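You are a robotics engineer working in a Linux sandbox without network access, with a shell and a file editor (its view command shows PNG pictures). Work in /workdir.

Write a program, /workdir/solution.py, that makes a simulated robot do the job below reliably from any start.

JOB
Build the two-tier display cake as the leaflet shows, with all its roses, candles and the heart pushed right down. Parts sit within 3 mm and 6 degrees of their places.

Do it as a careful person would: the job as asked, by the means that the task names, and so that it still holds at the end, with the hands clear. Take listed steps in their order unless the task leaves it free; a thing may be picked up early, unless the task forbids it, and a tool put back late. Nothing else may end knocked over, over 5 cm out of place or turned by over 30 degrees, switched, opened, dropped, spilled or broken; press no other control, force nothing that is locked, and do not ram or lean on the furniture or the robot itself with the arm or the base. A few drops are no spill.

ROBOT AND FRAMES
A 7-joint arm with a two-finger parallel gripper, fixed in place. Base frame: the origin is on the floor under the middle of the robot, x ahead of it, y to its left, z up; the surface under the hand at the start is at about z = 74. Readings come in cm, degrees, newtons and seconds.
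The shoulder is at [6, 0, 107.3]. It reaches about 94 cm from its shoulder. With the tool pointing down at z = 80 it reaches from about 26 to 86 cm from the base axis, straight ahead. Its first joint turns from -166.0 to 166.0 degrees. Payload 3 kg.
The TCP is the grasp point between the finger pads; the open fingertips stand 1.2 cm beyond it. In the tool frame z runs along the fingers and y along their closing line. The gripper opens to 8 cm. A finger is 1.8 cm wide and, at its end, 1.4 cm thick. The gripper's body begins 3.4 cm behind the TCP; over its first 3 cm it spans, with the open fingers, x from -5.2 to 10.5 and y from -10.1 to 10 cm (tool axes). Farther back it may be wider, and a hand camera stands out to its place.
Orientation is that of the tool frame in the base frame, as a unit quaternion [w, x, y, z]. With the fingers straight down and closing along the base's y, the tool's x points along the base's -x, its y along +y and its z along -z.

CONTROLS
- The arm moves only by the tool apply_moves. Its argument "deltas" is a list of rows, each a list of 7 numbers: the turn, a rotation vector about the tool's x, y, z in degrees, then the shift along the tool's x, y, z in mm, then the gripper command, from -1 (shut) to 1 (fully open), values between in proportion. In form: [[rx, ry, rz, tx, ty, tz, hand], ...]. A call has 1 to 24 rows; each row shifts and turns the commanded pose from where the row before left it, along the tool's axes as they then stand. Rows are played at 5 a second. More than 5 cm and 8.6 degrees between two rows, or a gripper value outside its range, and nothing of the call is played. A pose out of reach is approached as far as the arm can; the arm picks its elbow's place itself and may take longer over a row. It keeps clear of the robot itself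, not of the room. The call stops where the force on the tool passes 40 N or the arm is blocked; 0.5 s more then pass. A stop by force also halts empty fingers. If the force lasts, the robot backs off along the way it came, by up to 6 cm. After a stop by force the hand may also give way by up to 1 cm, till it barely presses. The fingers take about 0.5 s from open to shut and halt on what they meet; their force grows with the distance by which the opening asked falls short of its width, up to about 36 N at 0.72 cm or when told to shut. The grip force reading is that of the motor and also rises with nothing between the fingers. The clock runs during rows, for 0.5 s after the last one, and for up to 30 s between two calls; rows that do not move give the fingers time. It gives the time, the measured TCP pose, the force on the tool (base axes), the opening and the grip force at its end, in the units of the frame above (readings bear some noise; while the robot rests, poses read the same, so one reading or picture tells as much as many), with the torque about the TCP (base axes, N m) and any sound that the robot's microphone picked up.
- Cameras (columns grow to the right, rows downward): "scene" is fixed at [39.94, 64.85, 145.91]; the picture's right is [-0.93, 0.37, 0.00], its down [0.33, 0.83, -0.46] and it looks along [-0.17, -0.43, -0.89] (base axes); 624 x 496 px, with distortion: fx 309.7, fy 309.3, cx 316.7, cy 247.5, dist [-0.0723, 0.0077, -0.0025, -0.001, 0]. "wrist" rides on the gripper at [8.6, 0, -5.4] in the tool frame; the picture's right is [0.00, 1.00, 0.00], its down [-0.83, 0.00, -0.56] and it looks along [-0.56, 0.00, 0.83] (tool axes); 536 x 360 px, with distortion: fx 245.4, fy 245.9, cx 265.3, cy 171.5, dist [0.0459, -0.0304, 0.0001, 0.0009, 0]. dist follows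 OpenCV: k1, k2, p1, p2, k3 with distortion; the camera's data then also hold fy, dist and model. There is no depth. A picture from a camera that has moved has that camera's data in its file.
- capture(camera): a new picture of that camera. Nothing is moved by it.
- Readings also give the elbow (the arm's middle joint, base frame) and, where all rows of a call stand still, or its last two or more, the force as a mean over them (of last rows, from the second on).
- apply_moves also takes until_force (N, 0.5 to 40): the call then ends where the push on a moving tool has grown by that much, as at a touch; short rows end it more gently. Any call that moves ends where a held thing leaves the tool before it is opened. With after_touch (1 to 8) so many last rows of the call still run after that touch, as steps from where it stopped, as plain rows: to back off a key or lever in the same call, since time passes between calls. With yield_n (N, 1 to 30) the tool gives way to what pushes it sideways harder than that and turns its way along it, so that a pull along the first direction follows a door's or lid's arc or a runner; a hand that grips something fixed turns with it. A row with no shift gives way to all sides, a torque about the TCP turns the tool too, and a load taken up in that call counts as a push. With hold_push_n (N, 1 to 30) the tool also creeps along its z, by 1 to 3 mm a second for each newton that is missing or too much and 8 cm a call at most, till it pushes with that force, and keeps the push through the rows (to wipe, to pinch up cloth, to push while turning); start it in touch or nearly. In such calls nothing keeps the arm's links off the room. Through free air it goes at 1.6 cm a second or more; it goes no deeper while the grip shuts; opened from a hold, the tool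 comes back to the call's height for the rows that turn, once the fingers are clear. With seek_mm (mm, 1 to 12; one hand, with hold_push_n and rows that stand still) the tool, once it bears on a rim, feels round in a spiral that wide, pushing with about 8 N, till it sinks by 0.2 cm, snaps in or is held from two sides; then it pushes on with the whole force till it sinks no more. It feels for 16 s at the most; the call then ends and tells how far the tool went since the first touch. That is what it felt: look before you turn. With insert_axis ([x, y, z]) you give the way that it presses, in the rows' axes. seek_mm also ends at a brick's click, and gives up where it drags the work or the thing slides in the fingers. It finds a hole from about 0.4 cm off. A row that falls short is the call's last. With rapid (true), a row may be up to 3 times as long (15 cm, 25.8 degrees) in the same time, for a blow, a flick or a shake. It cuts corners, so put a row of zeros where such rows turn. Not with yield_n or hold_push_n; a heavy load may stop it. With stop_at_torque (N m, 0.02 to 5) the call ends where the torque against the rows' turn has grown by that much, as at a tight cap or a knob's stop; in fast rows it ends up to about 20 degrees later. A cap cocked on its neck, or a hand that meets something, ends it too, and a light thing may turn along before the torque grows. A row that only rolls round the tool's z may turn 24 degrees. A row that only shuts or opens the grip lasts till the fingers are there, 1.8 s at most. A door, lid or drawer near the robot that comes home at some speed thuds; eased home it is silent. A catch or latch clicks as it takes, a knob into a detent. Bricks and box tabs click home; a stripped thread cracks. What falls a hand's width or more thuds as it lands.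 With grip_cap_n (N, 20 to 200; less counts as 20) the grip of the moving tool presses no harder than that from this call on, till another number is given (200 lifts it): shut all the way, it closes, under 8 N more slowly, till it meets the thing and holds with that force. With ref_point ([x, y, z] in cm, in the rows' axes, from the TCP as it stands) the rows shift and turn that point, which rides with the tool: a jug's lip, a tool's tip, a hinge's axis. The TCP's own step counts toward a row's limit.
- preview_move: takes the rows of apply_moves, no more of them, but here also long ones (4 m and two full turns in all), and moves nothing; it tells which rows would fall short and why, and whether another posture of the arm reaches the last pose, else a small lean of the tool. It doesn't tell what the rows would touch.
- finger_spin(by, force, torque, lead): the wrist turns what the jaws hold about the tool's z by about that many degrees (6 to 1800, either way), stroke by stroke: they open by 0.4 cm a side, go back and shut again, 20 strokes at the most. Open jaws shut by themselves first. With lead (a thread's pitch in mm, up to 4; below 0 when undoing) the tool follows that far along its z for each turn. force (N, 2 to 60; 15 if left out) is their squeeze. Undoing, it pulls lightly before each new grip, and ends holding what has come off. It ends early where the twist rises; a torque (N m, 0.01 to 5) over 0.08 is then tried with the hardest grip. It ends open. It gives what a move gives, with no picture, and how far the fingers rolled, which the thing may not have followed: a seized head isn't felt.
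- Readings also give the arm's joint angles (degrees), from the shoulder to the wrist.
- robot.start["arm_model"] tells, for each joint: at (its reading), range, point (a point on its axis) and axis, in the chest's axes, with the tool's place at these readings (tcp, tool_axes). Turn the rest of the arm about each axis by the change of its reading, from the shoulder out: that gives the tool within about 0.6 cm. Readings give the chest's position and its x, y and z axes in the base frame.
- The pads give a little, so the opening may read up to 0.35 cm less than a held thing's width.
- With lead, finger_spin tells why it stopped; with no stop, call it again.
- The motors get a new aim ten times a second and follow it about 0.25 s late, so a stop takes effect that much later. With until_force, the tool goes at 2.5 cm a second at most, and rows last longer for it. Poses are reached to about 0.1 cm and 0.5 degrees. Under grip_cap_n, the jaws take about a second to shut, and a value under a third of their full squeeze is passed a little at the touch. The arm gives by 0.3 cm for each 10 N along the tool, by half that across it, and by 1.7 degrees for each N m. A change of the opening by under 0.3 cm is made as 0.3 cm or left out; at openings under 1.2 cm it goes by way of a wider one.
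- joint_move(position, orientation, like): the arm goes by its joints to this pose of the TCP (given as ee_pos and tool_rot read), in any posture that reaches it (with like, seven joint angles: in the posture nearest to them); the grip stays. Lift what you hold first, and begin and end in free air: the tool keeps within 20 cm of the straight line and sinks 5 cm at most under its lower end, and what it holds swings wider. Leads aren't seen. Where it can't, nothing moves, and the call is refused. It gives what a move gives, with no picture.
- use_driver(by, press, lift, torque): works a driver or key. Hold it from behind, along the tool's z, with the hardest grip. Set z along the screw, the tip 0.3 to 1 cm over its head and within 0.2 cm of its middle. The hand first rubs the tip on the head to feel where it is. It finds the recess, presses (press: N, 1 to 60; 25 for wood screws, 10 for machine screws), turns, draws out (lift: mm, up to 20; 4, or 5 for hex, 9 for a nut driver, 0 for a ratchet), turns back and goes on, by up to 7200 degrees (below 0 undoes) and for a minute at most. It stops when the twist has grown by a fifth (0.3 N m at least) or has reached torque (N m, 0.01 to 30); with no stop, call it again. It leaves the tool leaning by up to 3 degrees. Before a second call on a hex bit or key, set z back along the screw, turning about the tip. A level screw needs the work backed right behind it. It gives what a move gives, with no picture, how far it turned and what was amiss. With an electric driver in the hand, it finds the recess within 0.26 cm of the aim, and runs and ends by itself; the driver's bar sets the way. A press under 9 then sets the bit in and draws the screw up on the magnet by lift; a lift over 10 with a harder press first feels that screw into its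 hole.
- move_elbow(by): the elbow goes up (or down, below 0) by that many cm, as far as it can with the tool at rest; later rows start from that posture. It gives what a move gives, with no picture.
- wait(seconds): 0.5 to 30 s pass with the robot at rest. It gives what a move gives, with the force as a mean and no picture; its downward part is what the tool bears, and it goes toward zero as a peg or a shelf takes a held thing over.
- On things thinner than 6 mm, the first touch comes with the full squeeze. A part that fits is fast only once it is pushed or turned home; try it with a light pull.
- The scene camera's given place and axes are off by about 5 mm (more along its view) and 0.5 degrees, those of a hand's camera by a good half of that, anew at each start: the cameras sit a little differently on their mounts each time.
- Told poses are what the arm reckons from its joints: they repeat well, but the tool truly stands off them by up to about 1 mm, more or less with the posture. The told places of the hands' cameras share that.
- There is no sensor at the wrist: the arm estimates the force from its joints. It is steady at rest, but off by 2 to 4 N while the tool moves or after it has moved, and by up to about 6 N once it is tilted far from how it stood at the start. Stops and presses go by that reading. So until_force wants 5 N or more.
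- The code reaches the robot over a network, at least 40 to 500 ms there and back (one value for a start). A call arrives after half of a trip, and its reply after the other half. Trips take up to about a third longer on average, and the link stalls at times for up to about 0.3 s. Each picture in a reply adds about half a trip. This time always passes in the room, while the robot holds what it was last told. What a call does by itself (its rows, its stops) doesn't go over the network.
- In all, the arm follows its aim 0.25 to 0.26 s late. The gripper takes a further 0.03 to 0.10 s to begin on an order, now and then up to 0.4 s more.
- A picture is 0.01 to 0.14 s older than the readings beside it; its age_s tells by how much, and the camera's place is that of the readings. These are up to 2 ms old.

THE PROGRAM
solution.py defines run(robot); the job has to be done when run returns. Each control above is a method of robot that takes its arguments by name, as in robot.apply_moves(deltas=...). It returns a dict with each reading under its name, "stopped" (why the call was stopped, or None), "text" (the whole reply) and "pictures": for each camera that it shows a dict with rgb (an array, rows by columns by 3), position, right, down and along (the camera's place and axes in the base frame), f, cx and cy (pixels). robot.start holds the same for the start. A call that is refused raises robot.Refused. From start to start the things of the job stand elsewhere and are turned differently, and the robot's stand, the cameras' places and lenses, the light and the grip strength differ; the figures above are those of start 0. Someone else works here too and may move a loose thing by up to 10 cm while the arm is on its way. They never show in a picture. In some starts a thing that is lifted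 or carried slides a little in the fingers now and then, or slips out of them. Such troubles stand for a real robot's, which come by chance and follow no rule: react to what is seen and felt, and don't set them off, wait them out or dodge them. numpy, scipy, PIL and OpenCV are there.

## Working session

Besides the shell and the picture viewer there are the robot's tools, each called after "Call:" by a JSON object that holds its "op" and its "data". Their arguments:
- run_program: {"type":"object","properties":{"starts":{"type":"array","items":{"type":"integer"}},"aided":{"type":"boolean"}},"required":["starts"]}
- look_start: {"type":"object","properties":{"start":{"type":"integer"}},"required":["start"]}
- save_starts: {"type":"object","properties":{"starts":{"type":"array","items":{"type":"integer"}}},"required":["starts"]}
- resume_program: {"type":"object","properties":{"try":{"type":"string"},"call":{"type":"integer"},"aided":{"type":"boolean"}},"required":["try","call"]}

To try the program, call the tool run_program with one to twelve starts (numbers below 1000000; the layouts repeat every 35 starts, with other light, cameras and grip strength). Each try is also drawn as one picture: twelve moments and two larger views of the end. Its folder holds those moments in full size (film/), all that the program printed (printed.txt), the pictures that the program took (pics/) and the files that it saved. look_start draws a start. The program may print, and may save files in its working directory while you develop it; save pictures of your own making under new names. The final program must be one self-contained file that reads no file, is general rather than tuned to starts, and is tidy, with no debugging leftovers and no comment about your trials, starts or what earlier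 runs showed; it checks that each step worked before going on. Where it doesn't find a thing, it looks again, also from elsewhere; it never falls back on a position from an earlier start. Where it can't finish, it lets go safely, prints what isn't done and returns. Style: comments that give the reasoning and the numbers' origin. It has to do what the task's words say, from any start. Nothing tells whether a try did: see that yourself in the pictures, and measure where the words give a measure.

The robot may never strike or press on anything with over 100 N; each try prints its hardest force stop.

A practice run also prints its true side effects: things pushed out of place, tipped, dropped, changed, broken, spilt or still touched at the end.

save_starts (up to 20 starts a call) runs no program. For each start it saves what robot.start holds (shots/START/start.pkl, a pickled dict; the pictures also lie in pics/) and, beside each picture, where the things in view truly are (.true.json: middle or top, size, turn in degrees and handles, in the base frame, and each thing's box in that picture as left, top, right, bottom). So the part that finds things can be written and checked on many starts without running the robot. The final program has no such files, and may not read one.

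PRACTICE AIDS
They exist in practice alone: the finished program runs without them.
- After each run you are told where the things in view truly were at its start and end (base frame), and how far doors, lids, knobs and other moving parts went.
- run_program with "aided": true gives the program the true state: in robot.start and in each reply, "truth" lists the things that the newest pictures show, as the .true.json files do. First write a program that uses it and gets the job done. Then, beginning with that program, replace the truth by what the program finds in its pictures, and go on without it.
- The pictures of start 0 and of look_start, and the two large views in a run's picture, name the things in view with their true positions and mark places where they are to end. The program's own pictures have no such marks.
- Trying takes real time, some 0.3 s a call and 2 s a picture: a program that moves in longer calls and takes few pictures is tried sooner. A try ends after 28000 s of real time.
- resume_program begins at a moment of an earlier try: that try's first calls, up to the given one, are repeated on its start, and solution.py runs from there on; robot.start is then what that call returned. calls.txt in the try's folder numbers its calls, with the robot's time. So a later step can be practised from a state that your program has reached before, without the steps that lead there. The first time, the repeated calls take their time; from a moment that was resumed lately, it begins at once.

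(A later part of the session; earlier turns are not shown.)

```bash
cd /workdir && cat dev/p4.py dev/p5.py
```

```text
# --------------------------------------------------------------------------------------
# The things' shapes, as convex pieces (cm, measured on close pictures and by touch)
# --------------------------------------------------------------------------------------

class Turned:
    """A round piece, given by (height, radius) along the thing's own z."""

    def __init__(self, colour, *profile):
        self.colour = colour
        heights, radii = np.array(profile, float).T
        self.low, self.high, self.radius = heights[0], heights[-1], radii.max()
        circle = np.array([heading(a) for a in range(0, 360, 18 if self.radius < 2 else 6)])
        self.corners = np.vstack([circle * r + UP * z for z, r in profile])

    def solid(self, p, R):
        return Can(p + R[:, 2] * self.low, p + R[:, 2] * self.high, self.radius)


class Angular:
    """Any other convex piece, given by its corners."""

    def __init__(self, colour, corners):
        self.colour, self.corners = colour, corners

    def solid(self, p, R):
        low, high = self.corners.min(0), self.corners.max(0)
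        return Box(p + R @ (low + high) / 2, R, high - low)


def brick(colour, length, width, height):
    return Angular(colour, box_skin((-length / 2, length / 2), (-width / 2, width / 2),
                                    (0, height), 4))


def heart_half(side):
    lobe = [(side * 0.87 + 0.88 * x, 8.67 + 0.88 * z) for x, z, _ in map(heading, range(0, 360, 20))]
    return Angular("gold", np.array([(x, y, z) for x, z in lobe + [(0, 6.56)] for y in (-0.42, 0.42)]))


# Spiked parts have their origin at the spike's tip, the others in the middle of their foot.
# The first piece has the colour that the thing is sought by.
SHAPES = {
    "rose": [Turned("red", (2.8, 1.16), (3.3, 1.3), (3.8, 1.19), (4.1, 0.88)),
             Turned("green", (2.4, 0.85), (2.75, 1.26), (2.8, 1.26)),
             Turned("white", (0, 0.05), (0.47, 0.27), (2.4, 0.27))],
    "pillar": [Turned("white", (3.17, 0.85), (6.72, 0.85)),
               Turned("white", (0.04, 0.3), (0.45, 0.5), (2.45, 0.5)),
               Turned("white", (2.45, 1.1), (2.97, 1.1), (3.17, 0.85)),
               Turned("white", (6.72, 0.85), (6.97, 1.1), (7.48, 1.1)),
               Turned("white", (7.48, 0.4), (8.15, 0.4), (8.36, 0.25))],
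    "candle": [Turned("orange", (3.5, 0.55), (8.4, 0.55), (8.73, 0.3)),
               Turned("white", (2.6, 0.76), (3.5, 0.76)),
               Turned("white", (0, 0.05), (0.38, 0.24), (2.6, 0.24))],
    "heart": [heart_half(1), heart_half(-1),
              Turned("gold", (2.75, 0.23), (6.9, 0.23)),
              Turned("gold", (2.4, 0.67), (2.75, 0.67)),
              Turned("gold", (0, 0.05), (0.4, 0.21), (2.4, 0.21))],
    "plate": [Turned("white", (0, 7.5), (0.4, 7.5)), Turned("white", (0.4, 5.5), (1.2, 5.5))],
    "tier": [Turned("pink", (5.4, 4.3), (5.9, 4.3)), Turned("pink", (0, 5), (5.3, 5)),
             Turned("white", (5.35, 4.9), (5.6, 5.0), (5.85, 4.85))],
    "cake": [Turned("white", (1.2, 9.9), (8.2, 9.9)), Turned("white", (0, 11.8), (1.2, 11.8))],
    "block": [brick("wood", 15, 15, 3)],
    "bar": [brick("wood", 20, 4.5, 3)],
    "riser": [Turned("wood", (0, 3.5), (3, 3.5))],
    "leaflet": [brick("white", 42, 0.4, 29.7)]}


class Thing:
    """A thing of one of these shapes, with the place and the axes of its own frame."""

    def __init__(self, kind, p, R=np.eye(3)):
        self.kind, self.p, self.R = kind, np.asarray(p, float), R
        self.pieces = SHAPES[kind]

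    def point(self, local):
        return self.p + np.asarray(local, float) @ self.R.T

    def moved(self, shift, R=np.eye(3), about=np.zeros(3)):
        return Thing(self.kind, about + R @ (self.p - about) + shift, R @ self.R)

    def seen_from(self, p, R):
        """The same thing in the frame of a tool that stands at p, R."""
        return self.moved(-R.T @ p, R.T)

    @property
    def axis(self):
        return self.R[:, 2]

    @property
    def yaw(self):
        return azimuth(self.R[:, 0])

    @cached_property
    def bodies(self):
        return [self.point(piece.corners) for piece in self.pieces]

    @cached_property
    def corners(self):
        return np.vstack(self.bodies)

    @cached_property
    def middle(self):
        corners = np.vstack([piece.corners for piece in self.pieces])
        return self.point((corners.min(0) + corners.max(0)) / 2)

    @cached_property
    def solids(self):
        return [piece.solid(self.p, self.R) for piece in self.pieces]


# --------------------------------------------------------------------------------------
# Fitting a shape's outline to the edges in pictures
# --------------------------------------------------------------------------------------

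def outline(thing, view, screens):
    """Visible points on a thing's outline: own-frame places, outward normals, their pieces."""
    found, hulls = [], []
    for number, body in enumerate(thing.bodies):
        if ((body - view.place) @ view.axes[:, 2]).min() < 1:
            continue
        pixels = view.project(body)
        ring = cv2.convexHull(pixels.astype(np.float32), returnPoints=False).ravel()
        sides = np.roll(pixels[ring], -1, 0) - pixels[ring]
        lengths = np.linalg.norm(sides, axis=1) + 1e-9
        normals = sides[:, ::-1] * [1, -1] / lengths[:, None]
        ends = np.cumsum(lengths)
        along = np.arange(0, ends[-1], max(2.0, ends[-1] / 160))
        side = np.searchsorted(ends, along)
        share = (1 - (ends[side] - along) / lengths[side])[:, None]
        corners = thing.pieces[number].corners
        places = corners[ring][side] * (1 - share) + corners[np.roll(ring, -1)][side] * share
        found.append((places, normals[side], np.full(len(side), number)))
        hulls.append((number, normals, (pixels[ring] * normals).sum(1)))
    if not found:
        return np.empty((0, 3)), np.empty((0, 2)), np.empty(0, int)
    places, normals, numbers = (np.concatenate(column) for column in zip(*found))
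    points = thing.point(places)
    pixels = view.project(points)
    keep = view.shows(pixels + 2 * normals) & view.shows(pixels - 2 * normals)
    for number, facing, offsets in hulls:
        keep &= (numbers == number) | ((pixels @ facing.T - offsets).max(1) > 0.7)
    to_eye = (view.place - points) / np.linalg.norm(view.place - points, axis=1)[:, None]
    sight = points[:, None] + to_eye[:, None] * np.geomspace(0.6, 16, 11)[:, None]
    for solid in screens:
        if solid.distance(thing.middle) < 22:
            keep &= solid.distance(sight).min(1) > 0.1
    return places[keep], normals[keep], numbers[keep]


def edges(thing, view, places, normals, numbers, span):
    """Along each normal, within `span` pixels: the best edge's offset and strength.

    Also how much more like the piece's colour it is inside of the outline than outside.
    """
    steps = np.arange(-span - 2, span + 2.1, 0.5)
    line = view.project(thing.point(places))[:, None] + steps[:, None] * normals[:, None]
    beside = normals[:, None, ::-1] * [1, -1]
    colours = sum(view.read(view.rgb, line + beside * by) for by in (-1, 0, 1)) / 3
    like = np.zeros(line.shape[:2])
    for number in np.unique(numbers):
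        image = view.classes[thing.pieces[number].colour]
        like[numbers == number] = view.read(image, line[numbers == number])
    change = np.linalg.norm(colours[:, 4:] - colours[:, :-4], axis=2)
    before, here, after = change[:, 1:-3], change[:, 2:-2], change[:, 3:-1]
    inside, outside, offsets = like[:, :-8], like[:, 8:], steps[4:-4]
    # A change of 40 grey levels is a sure edge: stronger ones mustn't outweigh it by much.
    score = ((here >= before) & (here > after)) * here / (here + 25) \
        * (0.2 + inside) * (1.3 - outside) * np.exp(-(offsets / span) ** 2)
    rows, best = np.arange(len(line)), np.argmax(score, 1)
    a, b, c = before[rows, best], here[rows, best], after[rows, best]
    offset = offsets[best] + 0.25 * np.clip((c - a) / np.maximum(2 * b - a - c, 1e-3), -1, 1)
    middle = len(offsets) // 2
    return offset, b * (score[rows, best] > 0), like[:, middle + 1] - like[:, middle + 8]


class Fit:
    """A thing moved so that its outline lies on the edges that some views show.

    `slack` tells how far off it may have been: cm along and degrees about `axes`, round
    `pivot`. `screens` are solids that may hide it. Of the result, `support` is the share of
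    the outline that lies on edges, `contrast` how well the colours agree, `count` how many
    points of the outline were seen.
    """

    def __init__(self, thing, views, slack, screens=(), spans=(6, 4, 3, 2, 2), axes=np.eye(3),
                 pivot=None):
        self.start, self.views, self.screens, self.axes = thing, views, screens, axes
        self.pivot = thing.middle if pivot is None else pivot
        self.slack = np.concatenate([slack[:3], np.radians(slack[3:])])
        self.change = np.zeros(6)
        for span in spans:
            self.improve(span)
        self.thing = self.posed(self.change)
        misses, strengths, contrasts, _ = self.measure(2)
        self.count = len(misses)
        self.support = float(np.sum((np.abs(misses) < 1.2) & (strengths > 10)) / max(self.count, 20))
        self.contrast = float(contrasts.sum() / max(self.count, 20))
        self.merit = self.support ** 2 * max(self.contrast, 0)

    def posed(self, change):
        shift, spin = (change * self.slack).reshape(2, 3)
        return self.start.moved(self.axes @ shift, turn_by(self.axes @ spin), self.pivot)

    def measure(self, span):
        thing = self.posed(self.change)
        nudged = [self.posed(self.change + 1e-3 * np.eye(6)[i]) for i in range(6)]
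        found = [(np.empty(0), np.empty(0), np.empty(0), np.empty((0, 6)))]
        for view in self.views:
            places, normals, numbers = outline(thing, view, self.screens)
            if len(places):
                pixels = view.project(thing.point(places))
                slopes = [((view.project(other.point(places)) - pixels) * normals).sum(1) / 1e-3
                          for other in nudged]
                found.append((*edges(thing, view, places, normals, numbers, span),
                              np.column_stack(slopes)))
        return [np.concatenate(column) for column in zip(*found)]

    def improve(self, span):
        misses, strengths, _, slopes = self.measure(span)
        # Shading makes a whole outline seem up to a pixel fatter or thinner: a seventh unknown.
        slopes = np.column_stack([slopes, np.full(len(misses), 0.7)])
        # Neighbours err alike, so a whole outline counts as 25 points good to half a pixel.
        trust = ramp(strengths, 5, 20) * min(1, 25 / max(len(misses), 1)) / 0.5 ** 2
        step = np.zeros(7)
        for _ in range(4):
            weights = trust / (1 + ((misses - slopes @ step) / (0.4 * span)) ** 2)
            step = np.linalg.solve(slopes.T * weights @ slopes + np.eye(7),
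                                   slopes.T @ (weights * misses) - np.append(self.change, 0))
        self.change = self.change + step[:6]


# --------------------------------------------------------------------------------------
# Searching the table
# --------------------------------------------------------------------------------------

def resting(kind, tilt, height):
    return Thing(kind, UP * height, turn([1, 0, 0], tilt))


# How each thing can come to rest on a level surface, and the turn after which it looks alike.
RESTS = {"rose": [(resting("rose", 67, 0.08), 360), (resting("rose", 180, 4.2), 1)],
         "pillar": [(resting("pillar", 90, 1.1), 360)],
         "candle": [(resting("candle", 92.7, 0.88), 360)],
         "heart": [(resting("heart", 93, 0.83), 360)],
         "plate": [(resting("plate", 0, 3), 1), (resting("plate", 0, 0), 1)],
         "tier": [(resting("tier", 0, 0), 1)],
         "cake": [(resting("cake", 0, 0), 1)],
         "block": [(resting("block", 0, 0), 90)],
         "bar": [(resting("bar", 0, 0), 180)],
         "riser": [(resting("riser", 0, 0), 1)]}
ON_SURFACE = np.array([2, 2, 0.02, 0.3, 0.3, 15])


def footprint(thing):
    """Seen from above: sample points in each colour of a thing and just round it."""
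    step = 0.05
    half = int((np.abs(np.vstack(thing.bodies) - thing.middle)[:, :2].max() + 1.5) / step)
    canvas = np.zeros((2 * half, 2 * half), np.uint8)
    colours = list(dict.fromkeys(piece.colour for piece in thing.pieces))
    for piece, body in sorted(zip(thing.pieces, thing.bodies), key=lambda pair: pair[1][:, 2].max()):
        cells = np.round((body - thing.middle)[:, :2] / step + half).astype(np.int32)
        cv2.fillConvexPoly(canvas, cv2.convexHull(cells), 1 + colours.index(piece.colour))

    def sample(mask):
        cells = np.argwhere(mask)[:, ::-1]
        return (cells[np.random.default_rng(0).permutation(len(cells))[:70]] - half) * step

    away = ndimage.distance_transform_edt(canvas == 0) * step
    inside = {colour: sample(canvas == 1 + i) for i, colour in enumerate(colours)
              if (canvas == 1 + i).sum() * step ** 2 > 0.6}
    return inside, sample((away > 0.3) & (away < 1.0))


def blend(sheet, views, covered, colours):
    """The colour classes on a sheet, as a mean of the views that see each cell."""
    total, maps = np.zeros(sheet.x.shape), {colour: 0 for colour in colours}
    for view, mask in zip(views, covered):
        pixels = view.project(sheet.points)
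        ray = sheet.points - view.place
        # A steep, near view is sharper and less upset by a thing's height.
        weight = (ray[..., 2] / (ray * ray).sum(-1)) ** 2 * view.shows(pixels) \
            * (view.read(mask.astype(np.float32), pixels) < 0.5)
        total += weight
        for colour in colours:
            maps[colour] += weight * view.read(view.classes[colour], pixels)
    return {colour: (maps[colour] / (total + 1e-12)).astype(np.float32) for colour in colours}, total > 0


def match(sheet, maps, seen, cells, inside, outside, yaws):
    """For each cell the best yaw of a footprint, and how well it then agrees (0 to 1)."""
    shares = {colour: 0.3 if i else 1.0 for i, colour in enumerate(inside)}
    scores = []
    for yaw in yaws:
        def mean(points, colour):
            offsets = np.round(points @ turn(UP, yaw)[:2, :2].T / sheet.step).astype(int)
            row, column = np.moveaxis(np.clip(cells[:, None] + offsets[:, ::-1], 0, 2 * sheet.count), -1, 0)
            return maps[colour][row, column].sum(1) / (seen[row, column].sum(1) + 1e-6), \
                seen[row, column].mean(1)

        score = 0
        for colour, points in inside.items():
            (within, shown), (around, shown_around) = mean(points, colour), mean(outside, colour)
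            score = score + shares[colour] * (within - around) * ramp(shown, 0.15, 0.8) \
                * ramp(shown_around, 0.1, 0.4)
        scores.append(score / sum(shares.values()))
    return np.asarray(yaws)[np.argmax(scores, 0)], np.max(scores, 0)


def search(kind, views, others, centre, half, surface=TABLE, least=0.2):
    """Likely poses of a thing that rests within `half` cm of a centre, the best first."""
    covered = [view.shadow([body for other in others for body in other.bodies
                            if body[:, 2].max() > surface + 0.5], 2) for view in views]
    found = []
    for rest, period in RESTS[kind]:
        inside, outside = footprint(rest)
        size = np.abs(outside).max()
        # Upright things are known by their top, lying ones by their widest section.
        height = rest.bodies[0][:, 2].max() if rest.axis[2] > 0.99 else rest.bodies[0][:, 2].mean()
        sheet = Sheet(at_height(centre, surface + height), half + size, 0.25 if size < 6.5 else 0.5)
        maps, seen = blend(sheet, views, covered, inside)
        main = next(iter(maps.values()))
        blur = 0.8 / sheet.step if rest.axis[2] < 0.99 else 0.4 * size / sheet.step
        bump = cv2.GaussianBlur(main, (0, 0), blur) - cv2.GaussianBlur(main, (0, 0), 2.5 * blur)
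        bump = cv2.dilate(bump, disc_kernel(4)) * (np.hypot(sheet.x, sheet.y) < half)
        cells = np.argwhere(bump > 0.04)
        cells = cells[np.argsort(-bump[bump > 0.04])[:5000]]
        if not len(cells):
            continue
        yaws, scores = match(sheet, maps, seen, cells, inside, outside,
                             np.arange(0, period, min(12, 70 / size)))
        for i in np.argsort(-scores)[:np.sum(scores > least)]:
            place = sheet.point(*cells[i])
            if all(np.linalg.norm(level(place - thing.middle)) > 1.8 or abs(thing.axis[2] - rest.axis[2]) > 0.1
                   for _, thing in found):
                shift = at_height(place - rest.middle, surface)
                found.append((scores[i], rest.moved(shift, turn(UP, yaws[i]), level(rest.middle))))
    return [thing for _, thing in sorted(found, key=lambda f: -f[0])]


# --------------------------------------------------------------------------------------
# Getting about without touching anything
# --------------------------------------------------------------------------------------

class Scene:
    """What is known of the table. `stack` is the cake with all that has been put on it."""

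    def __init__(self):
        self.walls, self.fixtures, self.stack, self.loose = [], [], [], []
        self.held = None  # in the tool's frame

    @property
    def cake(self):
        return self.stack[0]

    def things(self, but=()):
        return [thing for thing in self.fixtures + self.stack + self.loose if thing not in but]

    def solids(self, but=()):
        return self.walls + [solid for thing in self.things(but) for solid in thing.solids]

    def mounted(self, kind):
        return [thing for thing in self.stack if thing.kind == kind]

    def lying_about(self, kind):
        return [thing for thing in self.loose if thing.kind == kind]

    def replace(self, old, new):
        for group in (self.stack, self.loose):
            group[:] = [new if thing is old else thing for thing in group]
        return new

    def move_stack(self, shift, degrees=0.0, about=np.zeros(3)):
        self.stack = [thing.moved(level(shift), turn(UP, degrees), about) for thing in self.stack]


class Pilot:
    """Plans and makes free moves among the things of the scene."""

    def __init__(self, arm, scene):
        self.arm, self.scene = arm, scene

    def room(self, p, R, opening, work=(), laden=True):
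        """The hand's clearance from everything, and that of its fingers from their work.

        The things in `work`, and the table, are known well: the fingers may go close to them.
        """
        fingers, body = finger_points(opening), HAND_BODY @ R.T + p
        if laden and self.scene.held:
            fingers = np.vstack([fingers, self.scene.held.corners])
        fingers = fingers @ R.T + p
        near = [solid for thing in work for solid in thing.solids]
        clear = min(gap(np.vstack([fingers, body]), self.scene.solids(work)), gap(body, near),
                    body[:, 2].min() - TABLE)
        return clear, min(fingers[:, 2].min() - TABLE, gap(fingers, near, 99))

    def in_the_open(self, p, R, margin=2.5):
        """Clear of what is known, and 7 cm up: above a low thing that was moved or not seen."""
        clear, height = self.room(p, R, self.arm.width)
        return clear >= margin and height >= 7

    def slide(self, posture, poses):
        """The postures along a straight move, or None where the arm can't follow it."""
        track, solids = [], self.scene.solids()
        for p, R in poses:
            posture = follow(posture, p, R)
            if posture is None or arm_gap(posture, solids) < 0.5:
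                return None
            track.append(posture)
        return track

    def exits(self, p, R, posture):
        """Places in the open that a straight move joins to a pose, as (length, posture)."""
        inward = unit(level(SHOULDER - p))
        first = min(self.room(p, R, self.arm.width))
        found = [(0.0, posture)] if self.in_the_open(p, R) else []
        for way in (UP, -R[:, 2], unit(UP + 0.6 * inward), unit(0.4 * UP + inward)):
            q = posture
            for length in (1.5, 3, 5, 7.5, 10, 13, 16, 20, 24, 29, 34):
                there = p + way * length
                track = self.slide(q, [(there, R)])
                if not track or min(self.room(there, R, self.arm.width)) < min(first - 0.05, 1):
                    break
                q = track[0]
                if self.in_the_open(there, R):
                    found.append((length + (0 if way is UP else 2), q))
        return found

    def swing_is_free(self, start, end):
        solids = self.scene.solids()
        count = int(np.abs(end - start).max() / 3) + 2
        for t in sorted(np.linspace(0, 1, count), key=lambda t: abs(t - 0.5)):
            q = start + (end - start) * t
            # The real path may differ a little from the planned one, most in its middle.
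            margin = 2.4 + 0.5 * min(1, 6 * min(t, 1 - t))
            if not self.in_the_open(*forward(q), margin) or arm_gap(q, solids) < 1.5:
                return False
        return True

    def line_is_free(self, p, R, posture):
        arm = self.arm
        vector = turn_vector(arm.R.T @ R)
        count = int(max(np.linalg.norm(p - arm.p) / 1.5, angle_of(arm.R.T @ R) / 6)) + 1
        poses = [(arm.p + (p - arm.p) * t, arm.R @ turn_by(vector * t))
                 for t in np.linspace(0, 1, count + 1)]
        rooms = [min(self.room(*pose, arm.width)) for pose in poses]
        if min(rooms) < min(rooms[0] - 0.05, rooms[-1] - 0.05, 2.0):
            return False
        if np.linalg.norm(level(p - arm.p)) > 12 and not self.in_the_open(*poses[count // 2]):
            return False
        track = self.slide(arm.q, poses)
        return (track is not None and np.abs(track[-1] - posture).max() < 30
                and max(strain(q) for q in track) < max(strain(arm.q), strain(posture)) + 2)

    def route(self, p, R, posture):
        """The postures between which to swing, on the way from here to a pose."""
        arm = self.arm
        outs, ins = self.exits(arm.p, arm.R, arm.q), self.exits(p, R, posture)
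        pairs = sorted((a + b, i, j) for i, (a, _) in enumerate(outs)
                       for j, (b, _) in enumerate(ins))
        for _, i, j in pairs[:150:2] + pairs[150::9]:
            if self.swing_is_free(outs[i][1], ins[j][1]):
                return [outs[i][1], ins[j][1]]
        # Else by way of a folded posture, high and near the base.
        for _, out in outs[::-3]:
            for _, into in ins[::-3]:
                folded = np.array([(out[0] + into[0]) / 2, -15, 0, 115, 0, 90,
                                   (out[6] + into[6]) / 2])
                if self.swing_is_free(out, folded) and self.swing_is_free(folded, into):
                    return [out, folded, into]
        raise Setback("there is no free way to %s" % np.round(p))

    def swing(self, goal, depth=0):
        """joint_move, in halves where it would stray far or is refused."""
        start = self.arm.q
        ends = forward(start)[0], forward(goal)[0]
        middle = forward((start + goal) / 2)[0]
        if np.linalg.norm(middle - np.mean(ends, 0)) < 9 or depth > 2:
            try:
                return self.arm.must(self.arm.swing_to(goal))
            except self.arm.robot.Refused:
                if depth > 2:
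                    raise Setback("the arm can't swing there")
        self.swing((start + goal) / 2, depth + 1)
        self.swing(goal, depth + 1)

    def travel(self, p, R, posture):
        """Takes the hand to a pose by a free way."""
        arm = self.arm
        if angle_of(arm.R.T @ R) > 60 or not self.line_is_free(p, R, posture):
            way = self.route(p, R, posture)
            out = forward(way[0])[0]
            if np.linalg.norm(out - arm.p) > 0.5:
                arm.must(arm.glide(out))
            for goal in way[1:]:
                self.swing(goal)
        if np.linalg.norm(p - arm.p) > 0.3 or angle_of(arm.R.T @ R) > 1.5:
            arm.must(arm.glide(p, R))

    def viewpoint(self, target, distance, slants, avoid, wide):
        """An easy pose from which the camera sees `target` in the middle of its picture.

        `avoid` lists camera places that were used already: a new view should differ.
        `wide` is a direction that the picture's long side should follow, or None.
        """
        choices, solids = [], self.scene.solids()
        for slant in slants:
            for side in range(0, 360, 45) if slant else [0]:
                out = UP * np.cos(np.radians(slant)) + heading(side) * np.sin(np.radians(slant))
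                eye = target + out * distance
                if any(angle_between(out, used - target) < 20 for used in avoid):
                    continue
                hidden = 6 * (gap(np.linspace(target + 5.5 * out, eye, 20), solids) < 0.5)
                for roll in range(0, 360, 20):
                    # Aimed 7 degrees off, since the fingers fill the picture's lower edge.
                    R = frame(-out, heading(roll)) @ turn([1, 0, 0], -7) @ CAMERA_AXES.T
                    p = eye - R @ CAMERA_PLACE
                    q = best_posture(p, R)
                    if q is not None:
                        cost = (strain(q) + np.abs(q - self.arm.q).max() / 60 + hidden
                                + abs(slant - slants[0]) / 6)
                        if wide is not None:
                            cost += 8 * (1 - abs(R[:, 1] @ wide))
                        choices.append((cost, p, R, q))
        for _, p, R, q in sorted(choices, key=lambda c: c[0]):
            if min(self.room(p, R, self.arm.width)) > 2.5 and arm_gap(q, solids) > 2:
                return p, R, q
        return None

    def choose(self, candidates, opening, work, rise, snug=0.08):
        """The best of some working poses, each given as (cost, p, R), or None.

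        The hand must be able to come straight down to it from `rise` above, its fingers
        keeping `snug` cm from their work.
        """
        best = None
        for prior, p, R in sorted(candidates, key=lambda c: c[0]):
            if best and prior >= best.cost:
                break
            q = best_posture(p, R)
            if q is None or (best and prior + strain(q) / 2 >= best.cost):
                continue
            poses = [(p + UP * h, R) for h in np.linspace(0, rise, int(rise / 1.5) + 2)]
            least = 3.0
            for pose in poses:
                clear, close = self.room(*pose, opening, work, laden=False)
                least = min(least, clear if close > snug else 0)
                if least < 0.3:
                    break
            track = self.slide(q, poses) if least >= 0.3 else None
            if track:
                cost = prior + max(strain(q), strain(track[-1])) / 2 + 3 * max(0, 1.2 - least) ** 2
                if not best or cost < best.cost:
                    best = Station(cost, p, R, opening, rise, track[-1])
        return best


# A working pose, the fingers' opening, and the posture of the arm `rise` cm above the pose.
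Station = namedtuple("Station", "cost p R opening rise posture")
```

```bash
cd /workdir && cat dev/p6.py dev/dbg.py
```

```text
# --------------------------------------------------------------------------------------
# Finding out what stands where
# --------------------------------------------------------------------------------------

# What is sought on the table, and how many. Big things come first: they hide the small.
KIT = {"tier": 1, "plate": 1, "block": 1, "bar": 1, "riser": 1,
       "pillar": 4, "heart": 1, "rose": 4, "candle": 4}
HOLDERS = ("block", "bar", "riser")
STANDING = np.array([0.6, 0.6, 0.05, 1, 1, 1])


def convincing(fit):
    return fit.support > 0.62 and fit.contrast > 0.2


def overlap(thing, others):
    """Whether a thing would take up the same space as another."""
    def within(a, b):
        return gap(np.array([body.mean(0) for body in a.bodies]), b.solids) < -0.1

    return any(within(thing, other) or within(other, thing) for other in others)


def find_leaflet(views, cake):
    """The leaflet leans back, by about 27 degrees, behind the cake and square to its holes."""
    covered = [view.shadow(cake.bodies, 2) for view in views]
    sheet = Sheet(cake.p, 48, 0.5, cake.R)
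    maps, seen = blend(sheet, views, covered, ["white"])
    best = (0.15, None)
    for away in AXES:
        along, across = sheet.x * away[0] + sheet.y * away[1], sheet.x * away[1] - sheet.y * away[0]
        strip = seen & (np.abs(across) < 18)
        for foot in np.arange(14, 42, 0.5):
            before, behind = (maps["white"][strip & (np.abs(along - foot - by) < 1.6)]
                              for by in (-1.7, 1.7))
            if min(len(before), len(behind)) > 60 and behind.mean() - before.mean() > best[0]:
                R = cake.R @ frame(UP, np.cross(away, UP)) @ turn([1, 0, 0], -27)
                best = (behind.mean() - before.mean(), Thing("leaflet", cake.point(away * foot), R))
    if best[1] is None:
        return None
    return Fit(best[1], views, np.array([4, 0.7, 0.05, 1.5, 0.2, 5]), cake.solids,
               (12, 8, 4, 2, 2), frame(UP, best[1].R[:, 0]), best[1].p).thing


def find_walls(views, cake):
    """Side walls: a long straight line at which the dark table gives way to something light."""
    walls, feet = [], np.arange(24, 86)
    for away in (cake.R[:, 0], -cake.R[:, 0]):
        points = cake.p + feet[:, None, None] * away + np.arange(-35, 36)[:, None] * cake.R[:, 1]
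        steps = False
        for view in views:
            pixels = view.project(points)
            light = np.where(view.shows(pixels), view.read(view.rgb.mean(2), pixels), np.nan)
            steps = steps | (np.minimum(light[4:-3], light[7:]) > 1.25 * light[:-7])
        # 28 cm of it at least: no round or loose thing has so long an edge.
        foot = np.argmax(steps.sum(1))
        if steps[foot].sum() >= 28:
            walls.append(Box(cake.p + away * (feet[foot] + 50), frame(UP, away), (100, 500, 500)))
    return walls


class Eyes:
    """Takes the pictures and keeps the scene up to date with them."""

    def __init__(self, arm, pilot, scene):
        self.arm, self.pilot, self.scene = arm, pilot, scene
        self.mount, self.gains = np.zeros(6), np.ones(3)

    def look(self, past_load=False):
        arm = self.arm
        picture = arm.robot.capture(camera="wrist")["pictures"]["wrist"]
        view = View(picture, self.mount, self.gains)
        view.hide_fingers(arm.p, arm.R, arm.width)
        if past_load and self.scene.held:
            view.hidden |= view.shadow(self.scene.held.moved(arm.p, arm.R).bodies, 5)
        keep(self, picture, view)  #DBG
        return view

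    def look_at(self, target, distance, slants=(0, 15, 30), avoid=(), wide=None):
        for extra in (0, 4, 9, 16):
            pose = self.pilot.viewpoint(target, distance + extra, slants, avoid, wide)
            if pose:
                self.pilot.travel(*pose)
                return self.look(past_load=True)
        raise Setback("no place to look at %s from" % np.round(target))

    def overview(self, places, distance=44):
        """Views from above places that are given across and beyond the cake."""
        views, cake = [], self.scene.cake
        for across, beyond in places:
            try:
                views.append(self.look_at(cake.point([across, beyond, 0]), distance, wide=cake.R[:, 0]))
            except Setback:
                # Some of these places may be out of reach; a stop, though, is for the job.
                self.arm.must(not self.arm.stopped)
        return views

    def set_cake(self, centre, yaw):
        """The cake's frame has its y along the row of holes that leads away from the robot."""
        toward = self.scene.fixtures[0].R[:, 1] if self.scene.fixtures else centre - SHOULDER
        yaw = azimuth(toward) - 90 + wrap(yaw - azimuth(toward), 90)
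        self.scene.stack = [Thing("cake", at_height(centre, TABLE), turn(UP, yaw))]

    def find_cake(self, views):
        spot, score = max(map(spot_cake, views), key=lambda found: found[1])
        for side in (0, 40, -40, 80, -80):
            if score > 5.5:
                break
            target = at_height(SHOULDER + 55 * heading(self.arm.q[0] + side), TABLE)
            spot, score = spot_cake(self.look_at(target, 44))
        if score <= 5.5:
            raise Setback("the cake is not seen")
        self.set_cake(*spot)

    def get_bearings(self):
        """Finds the cake, the leaflet and the walls, and calibrates the hand camera."""
        arm, scene = self.arm, self.scene
        fixed = View(arm.robot.capture(camera="scene")["pictures"]["scene"])
        scene.walls = [Can(fixed.place - 2 * UP, fixed.place + 10 * UP, 6)]
        self.find_cake([fixed, self.look()])
        views = self.overview([(0, -4)])
        self.find_cake(views)
        leaflet = find_leaflet(views, scene.cake)
        scene.fixtures = [leaflet] if leaflet else []
        view = self.look_at(scene.cake.point(UP * CAKE_HEIGHT), 22)
        self.find_cake([view])
        # The cake's bare middle is the grey card: in plain light it reads (200, 188, 166).
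        top = scene.cake.point(UP * CAKE_HEIGHT)
        cream = np.median(Sheet(top, 2.5, 0.25).draw(view, view.rgb)[0], (0, 1)) / self.gains
        gains = np.array([200, 188, 166]) / cream
        self.gains = gains / gains.mean() * np.clip(gains.mean(), 0.85, 1.25)
        # Four views, the hand rolled a quarter turn between them, tell mount from place.
        p, R = top + 9 * UP, frame(-UP, SHOULDER - top)
        R = R @ turn(UP, 100 - best_posture(p, R)[6])
        self.pilot.travel(p, R, best_posture(p, R))
        views = [self.look()]
        for _ in range(3):
            arm.must(arm.glide(p, arm.R @ turn(UP, -90), turn_pace=20))
            views.append(self.look())
        self.mount, centre, yaw, miss = calibrate(views, top, scene.cake.yaw)
        log("cal", self.mount[:3], centre, yaw, miss, "gains", gains, "leaflet", leaflet and (scene.cake.R.T @ (leaflet.p - scene.cake.p), angle_between(leaflet.axis, UP)))  #DBG
        if miss > 0.8:
            self.mount = np.zeros(6)
            raise Setback("the views of the cake don't agree")
        self.set_cake(centre, yaw)

    # ---- the loose things ---------------------------------------------------------------

    def missing(self, kind):
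        scene = self.scene
        have = scene.mounted(kind) + scene.lying_about(kind)
        return KIT[kind] - len(have) - bool(scene.held and scene.held.kind == kind)

    def find(self, kind, views, centre, half):
        """Adds those things of a kind to the scene that the views show on the table."""
        scene, wanted = self.scene, self.missing(kind)
        if wanted <= 0:
            return
        others, screens = scene.things(), scene.solids()
        guesses = search(kind, views, others, centre, half)
        # The robot's own white base is in the pictures, too.
        guesses = [guess for guess in guesses if np.linalg.norm(guess.p[:2]) > 24]
        fits = [Fit(guess, views, ON_SURFACE, screens) for guess in guesses[:3 * wanted + 3]]
        log(" ", kind, " ".join("%.2f/%.2f" % (f.support, f.contrast) for f in fits))  #DBG
        for fit in sorted(filter(convincing, fits), key=lambda fit: -fit.merit):
            if self.missing(kind) > 0 and not overlap(fit.thing, scene.things()):
                scene.loose.append(fit.thing)

    def find_standing(self, views):
        """Adds the roses and candles that stand in the block's holes."""
        scene = self.scene
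        for block in scene.lying_about("block"):
            fits = [max((Fit(Thing(kind, site), views, STANDING, scene.solids())
                         for kind in ("rose", "candle")), key=lambda fit: fit.merit)
                    for site in block.point(BLOCK_SITES)]
            log("  sites", " ".join("%s%.2f/%.2f" % (f.thing.kind[0], f.support, f.contrast) for f in fits))  #DBG
            for fit in sorted(filter(convincing, fits), key=lambda fit: -fit.merit):
                if self.missing(fit.thing.kind) > 0:
                    scene.loose.append(fit.thing)

    def survey(self):
        """Looks over the whole table, and again from nearer places while a part is missing."""
        scene, views = self.scene, []
        for places, distance in (([(0, -4), (-28, -4), (26, -6)], 44),
                                 ([(14, 13), (-14, 13), (-36, 6), (-18, -22), (18, -22)], 34)):
            views += self.overview(places, distance)
            self.track_cake(views)
            scene.loose = []
            for kind in KIT:
                self.find(kind, views, scene.cake.p, 64)
                if kind == "block":
                    self.find_standing(views)
                if kind == "plate":
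                    # Its riser is hidden under it.
                    scene.loose += [Thing("riser", at_height(plate.p, TABLE))
                                    for plate in scene.lying_about(kind) if plate.p[2] > TABLE + 2]
            scene.walls[1:] = scene.walls[1:] or find_walls(views, scene.cake)
            log("walls", [(scene.cake.R.T @ (w.centre - 50 * w.axes[:, 0] - scene.cake.p))[:2] for w in scene.walls[1:]])  #DBG
            log("survey", [(t.kind, *np.round(scene.cake.R.T @ (t.middle - scene.cake.p)).astype(int).tolist()) for t in scene.loose], "missing", {k: self.missing(k) for k in KIT if self.missing(k)})  #DBG
            if not any(self.missing(kind) for kind in KIT if kind not in HOLDERS):
                break

    def find_again(self, part):
        """Finds a part that was just laid down: it may have rolled."""
        self.find(part.kind, [self.look_at(at_height(part.middle, TABLE), 24)], part.middle, 12)
        if self.missing(part.kind):
            self.survey()

    def refit(self, thing, views, slack, but=None):
        return Fit(thing, views, slack, self.scene.solids((thing, but)), (10, 6, 4, 3, 2, 2))

    def confirm(self, thing, views, by_holes=True):
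        """A loose part as near views show it; a setback if it isn't there any more."""
        standing = thing.axis[2] > 0.95 and thing.kind in ("rose", "candle")
        spin = 0.4 if abs(thing.axis[2]) < 0.95 else 0.001
        slack = STANDING if standing else ON_SURFACE * [0.4, 0.4, 1, 1, 1, spin]
        fit = self.refit(thing, views, slack)
        log("  confirm", thing.kind, "%.2f/%.2f/%d" % (fit.support, fit.contrast, fit.count), fit.thing.middle - thing.middle, err(fit.thing))  #DBG
        if not convincing(fit):
            raise Setback("the %s is not where it was" % thing.kind)
        seen = self.by_holes(fit.thing, views[-1]) if by_holes else fit.thing
        return self.scene.replace(thing, seen)

    def by_holes(self, thing, view):
        """The plate's and the tier's turn show only in their holes, which also place them best."""
        if thing.kind not in ("plate", "tier"):
            return thing
        height, holes, bores = ((PLATE_FLOOR, PILLAR_HOLES, CAKE_BORES[:4]) if thing.kind == "plate"
                                else (TIER_HEIGHT, TIER_HOLES, TIER_BORES))
        top = thing.point(UP * height)
        holes, pixels, _, yaw = sight_holes(view, top, thing.yaw, holes, bores, 0.6, range(-45, 45, 2))
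        if len(holes) < (2 if thing.kind == "plate" else 4):
            raise Setback("the %s's holes are not seen" % thing.kind)
        # The plate's rim is a better mark of its middle than its two to four holes.
        anchor = 200 if thing.kind == "plate" else 0
        fit = least_squares(lambda x: [*hole_misses(view, holes, pixels, at_height(x, top[2]), x[2]),
                                       *anchor * (x[:2] - top[:2])], [*top[:2], yaw])
        log("    holes", len(holes), fit.x[:2] - top[:2], "yaw %.1f" % wrap(fit.x[2], 90), "rms %.2f" % np.sqrt(np.mean(fit.fun ** 2)))  #DBG
        return thing.moved(at_height(fit.x, top[2]) - top, turn(UP, wrap(fit.x[2] - thing.yaw, 90)), top)

    def inspect(self, part):
        """A loose part as a close look shows it; its neighbours are measured anew, too."""
        scene = self.scene
        top = at_height(part.middle, part.corners[:, 2].max())
        view = self.look_at(top, 19, (25, 35, 15) if part.kind == "candle" else (0, 15, 30))
        if part.kind == "pillar":
            # End for end, a pillar looks much the same from afar: its collars change places.
            turned = part.moved(0, turn(UP, 180), part.point(UP * 4.96))
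            fits = [self.refit(guess, [view], ON_SURFACE * 0.4, but=part) for guess in (part, turned)]
            part = scene.replace(part, max(fits, key=lambda fit: fit.merit).thing)
            log("  ends", ["%.2f" % f.merit for f in fits])  #DBG
        part = self.confirm(part, [view])
        for other in scene.loose:
            if other is not part and other.kind in ("pillar", "heart") \
                    and np.linalg.norm(other.middle - part.middle) < 12:
                fit = self.refit(other, [view], ON_SURFACE * [0.2, 0.2, 1, 1, 1, 0.3])
                if convincing(fit):
                    scene.replace(other, fit.thing)
        return part

    # ---- the cake and what stands on it -------------------------------------------------

    def track_cake(self, views):
        """Follows the cake, by its outline, if someone has moved it. Tells whether so."""
        scene = self.scene
        others = [thing for thing in scene.things() if thing not in scene.stack]
        screens = [solid for thing in scene.things((scene.cake,)) for solid in thing.solids]
        slack = ON_SURFACE * [1, 1, 1, 1, 1, 0.01]
        fit = Fit(scene.cake, views, slack, screens)
        log("  cake %.2f/%.2f/%d" % (fit.support, fit.contrast, fit.count), fit.thing.p - scene.cake.p)  #DBG
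        if fit.support < 0.6:
            guesses = search("cake", views, others, scene.cake.p, 14)[:3]
            fit = max([fit] + [Fit(guess, views, slack) for guess in guesses], key=lambda f: f.merit)
        moved = fit.support > 0.45 and np.linalg.norm(fit.thing.p - scene.cake.p) > 0.7
        if moved:
            scene.move_stack(fit.thing.p - scene.cake.p)
        return moved

    def landmarks(self, view, turns):
        """Pairs of where marks on the top of the stack were thought to be and are seen."""
        scene = self.scene
        for plate in scene.mounted("plate"):
            if not scene.mounted("tier"):
                fit = Fit(plate, [view], np.array([0.5, 0.5, 0.02, 0.2, 0.2, 0.1]))
                log("  plate %.2f/%.2f/%d" % (fit.support, fit.contrast, fit.count))  #DBG
                return [(plate.p, fit.thing.p)] * (fit.support > 0.6)
        base = (scene.mounted("tier") or [scene.cake])[0]
        height, holes, bores = ((CAKE_HEIGHT, CAKE_HOLES, CAKE_BORES) if base is scene.cake
                                else (TIER_HEIGHT, TIER_HOLES, TIER_BORES))
        top, pairs = base.point(UP * height), []
        parts = [thing for thing in scene.stack if abs(thing.p[2] + 2.5 - top[2]) < 1]
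        free = np.array([all(np.linalg.norm(level(part.p - mouth)) > 1 for part in parts)
                         for mouth in base.point(holes)])
        if free.any():
            found, pixels = sight_holes(view, top, base.yaw, holes[free], bores[free], 0.8, turns)[:2]
            for hole, pixel in zip(found, pixels):
                mouth = base.point(hole + UP * height)
                depth = spot_points(view, mouth[None])[0, 2]
                pairs.append((mouth, view.on_level(pixel, depth)[0]))
        if base is scene.cake and len(pairs) < 3:
            for rose in scene.mounted("rose"):
                fit = self.refit(rose, [view], STANDING)
                pairs += [(rose.p, fit.thing.p)] * (fit.support > 0.6)
        return pairs

    def locate_stack(self):
        """Measures, from straight above, where the top of the stack is now."""
        scene, used, turns = self.scene, [], range(-4, 5, 2)
        for _ in range(4):
            base = (scene.mounted("tier") or scene.mounted("plate") or [scene.cake])[0]
            # From 14 cm the plate's rim stands out beyond the cake's, against the dark table.
            height, distance = {"cake": (CAKE_HEIGHT, 22), "plate": (PLATE_FLOOR, 14),
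                                "tier": (TIER_HEIGHT, 17)}[base.kind]
            view = self.look_at(base.point(UP * height), distance, avoid=used)
            if base.kind != "plate" and self.track_cake([view]):
                self.turn_stack(view)
                continue
            pairs = self.landmarks(view, turns)
            if pairs:
                thought, seen = (np.array(side)[:, :2] for side in zip(*pairs))
                a, b = thought - thought.mean(0), seen - seen.mean(0)
                # The 3 cm squared keep the turn as it was where there is but one mark.
                by = np.arctan2((a[:, 0] * b[:, 1] - a[:, 1] * b[:, 0]).sum(), (a * b).sum() + 3)
                log("  stack", len(pairs), seen.mean(0) - thought.mean(0), "turn %.2f" % np.degrees(by), "res %.2f" % np.abs(b - a @ about_z(by)[:2, :2].T).max())  #DBG
                if np.abs(b - a @ about_z(by)[:2, :2].T).max() < 0.25:
                    scene.move_stack(seen.mean(0) - thought.mean(0), np.degrees(by),
                                     at_height(thought.mean(0), 0))
                    return
            used.append(view.place)
            self.track_cake(self.overview([(0, -4)]))
        raise Setback("the cake's holes are not found")

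    def turn_stack(self, view):
        """After the cake was moved: the turn that puts its roses on red, else its holes on dark."""
        scene = self.scene
        base = (scene.mounted("tier") or [scene.cake])[0]
        if base is scene.cake and scene.mounted("rose"):
            heads = np.vstack([rose.bodies[0] for rose in scene.mounted("rose")]) - base.p
            by = max(range(-44, 45), key=lambda by: view.read(
                view.classes["red"], view.project(base.p + heads @ turn(UP, by).T)).sum())
        else:
            height, holes, bores = ((CAKE_HEIGHT, CAKE_HOLES, CAKE_BORES) if base is scene.cake
                                    else (TIER_HEIGHT, TIER_HOLES, TIER_BORES))
            by = lock_holes(view, view.rgb.mean(2), base.point(UP * height), base.yaw, holes, bores,
                            1.0, range(-44, 45, 2))[1] - base.yaw
        scene.move_stack(np.zeros(3), by, base.p)

import pickle, time
np.set_printoptions(precision=2, suppress=True, linewidth=220)
NM = {'pillar': 'cake pillar', 'heart': 'heart topper', 'rose': 'sugar rose', 'tier': 'top tier', 'plate': 'separator plate', 'candle': 'cake candle', 'cake': 'display cake'}
D = dict(truth=[], n=0, calls=0, job=None, clock=0)
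def log(*a):
    with open("log.txt", "a") as f: print("%3d/%3d" % (D["n"] - 1, D["calls"]), *[x for x in a if not (isinstance(x, str) and x == "")], file=f)
def err(t, R=np.eye(3)):
    c = [u for u in D["truth"] if u["name"] == NM.get(t.kind)]
    if not c: return "-"
    m = t.point(UP * {"rose": 2.1, "pillar": 4.15, "candle": 4.35, "heart": 4.75, "tier": 2.75, "plate": 0.6}.get(t.kind, 0))
    u = min(c, key=lambda u: np.linalg.norm(u["centre"] - m)); s = "e%s t%.0f/%d" % (R.T @ (m - u["centre"]), angle_between(t.axis, UP), u["tilt"])
    if t.kind in ("plate", "tier"): s += " y%.1f" % wrap(t.yaw - u["yaw"], 90)
    elif u["tilt"] > 45: s += " y%.1f" % wrap(azimuth(-t.axis) - 90 - u["yaw"])
    elif t.kind == "heart": s += " y%.1f" % wrap(t.yaw - u["yaw"], 180)
    return s
def keep(eyes, picture, view):
    a, s = eyes.arm, eyes.scene; pack = lambda g: [(t.kind, t.p, t.R) for t in g]
    with open("views.pkl", "ab") as f:
        pickle.dump(dict(pic=dict(picture), p=a.p, R=a.R, q=a.q, w=a.width, mount=eyes.mount, gains=eyes.gains, truth=D["truth"], call=D["calls"], walls=[w.__dict__ for w in s.walls],
                         fixtures=pack(s.fixtures), stack=pack(s.stack), loose=pack(s.loose), held=pack([s.held] if s.held else [])), f)
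    D["n"] += 1
class Spy:
    def __init__(s, robot): s.r = robot
    def __getattr__(s, name):
        f = getattr(s.r, name)
        if name in ("start", "Refused"): return f
        def g(**k):
            D["calls"] += 1; r = f(**k)
            if name == "capture": D["truth"] = r.get("truth", [])
            t = [l for l in r.get("text", "").split("\n") if "sound" in l or "heard" in l or "thud" in l]
            if t or (r.get("stopped") and "until_force" not in k): log("    !", name, r.get("stopped"), t)
            return r
        return g
def debug(job, robot): job.arm.robot = Spy(robot); D["job"] = job
```

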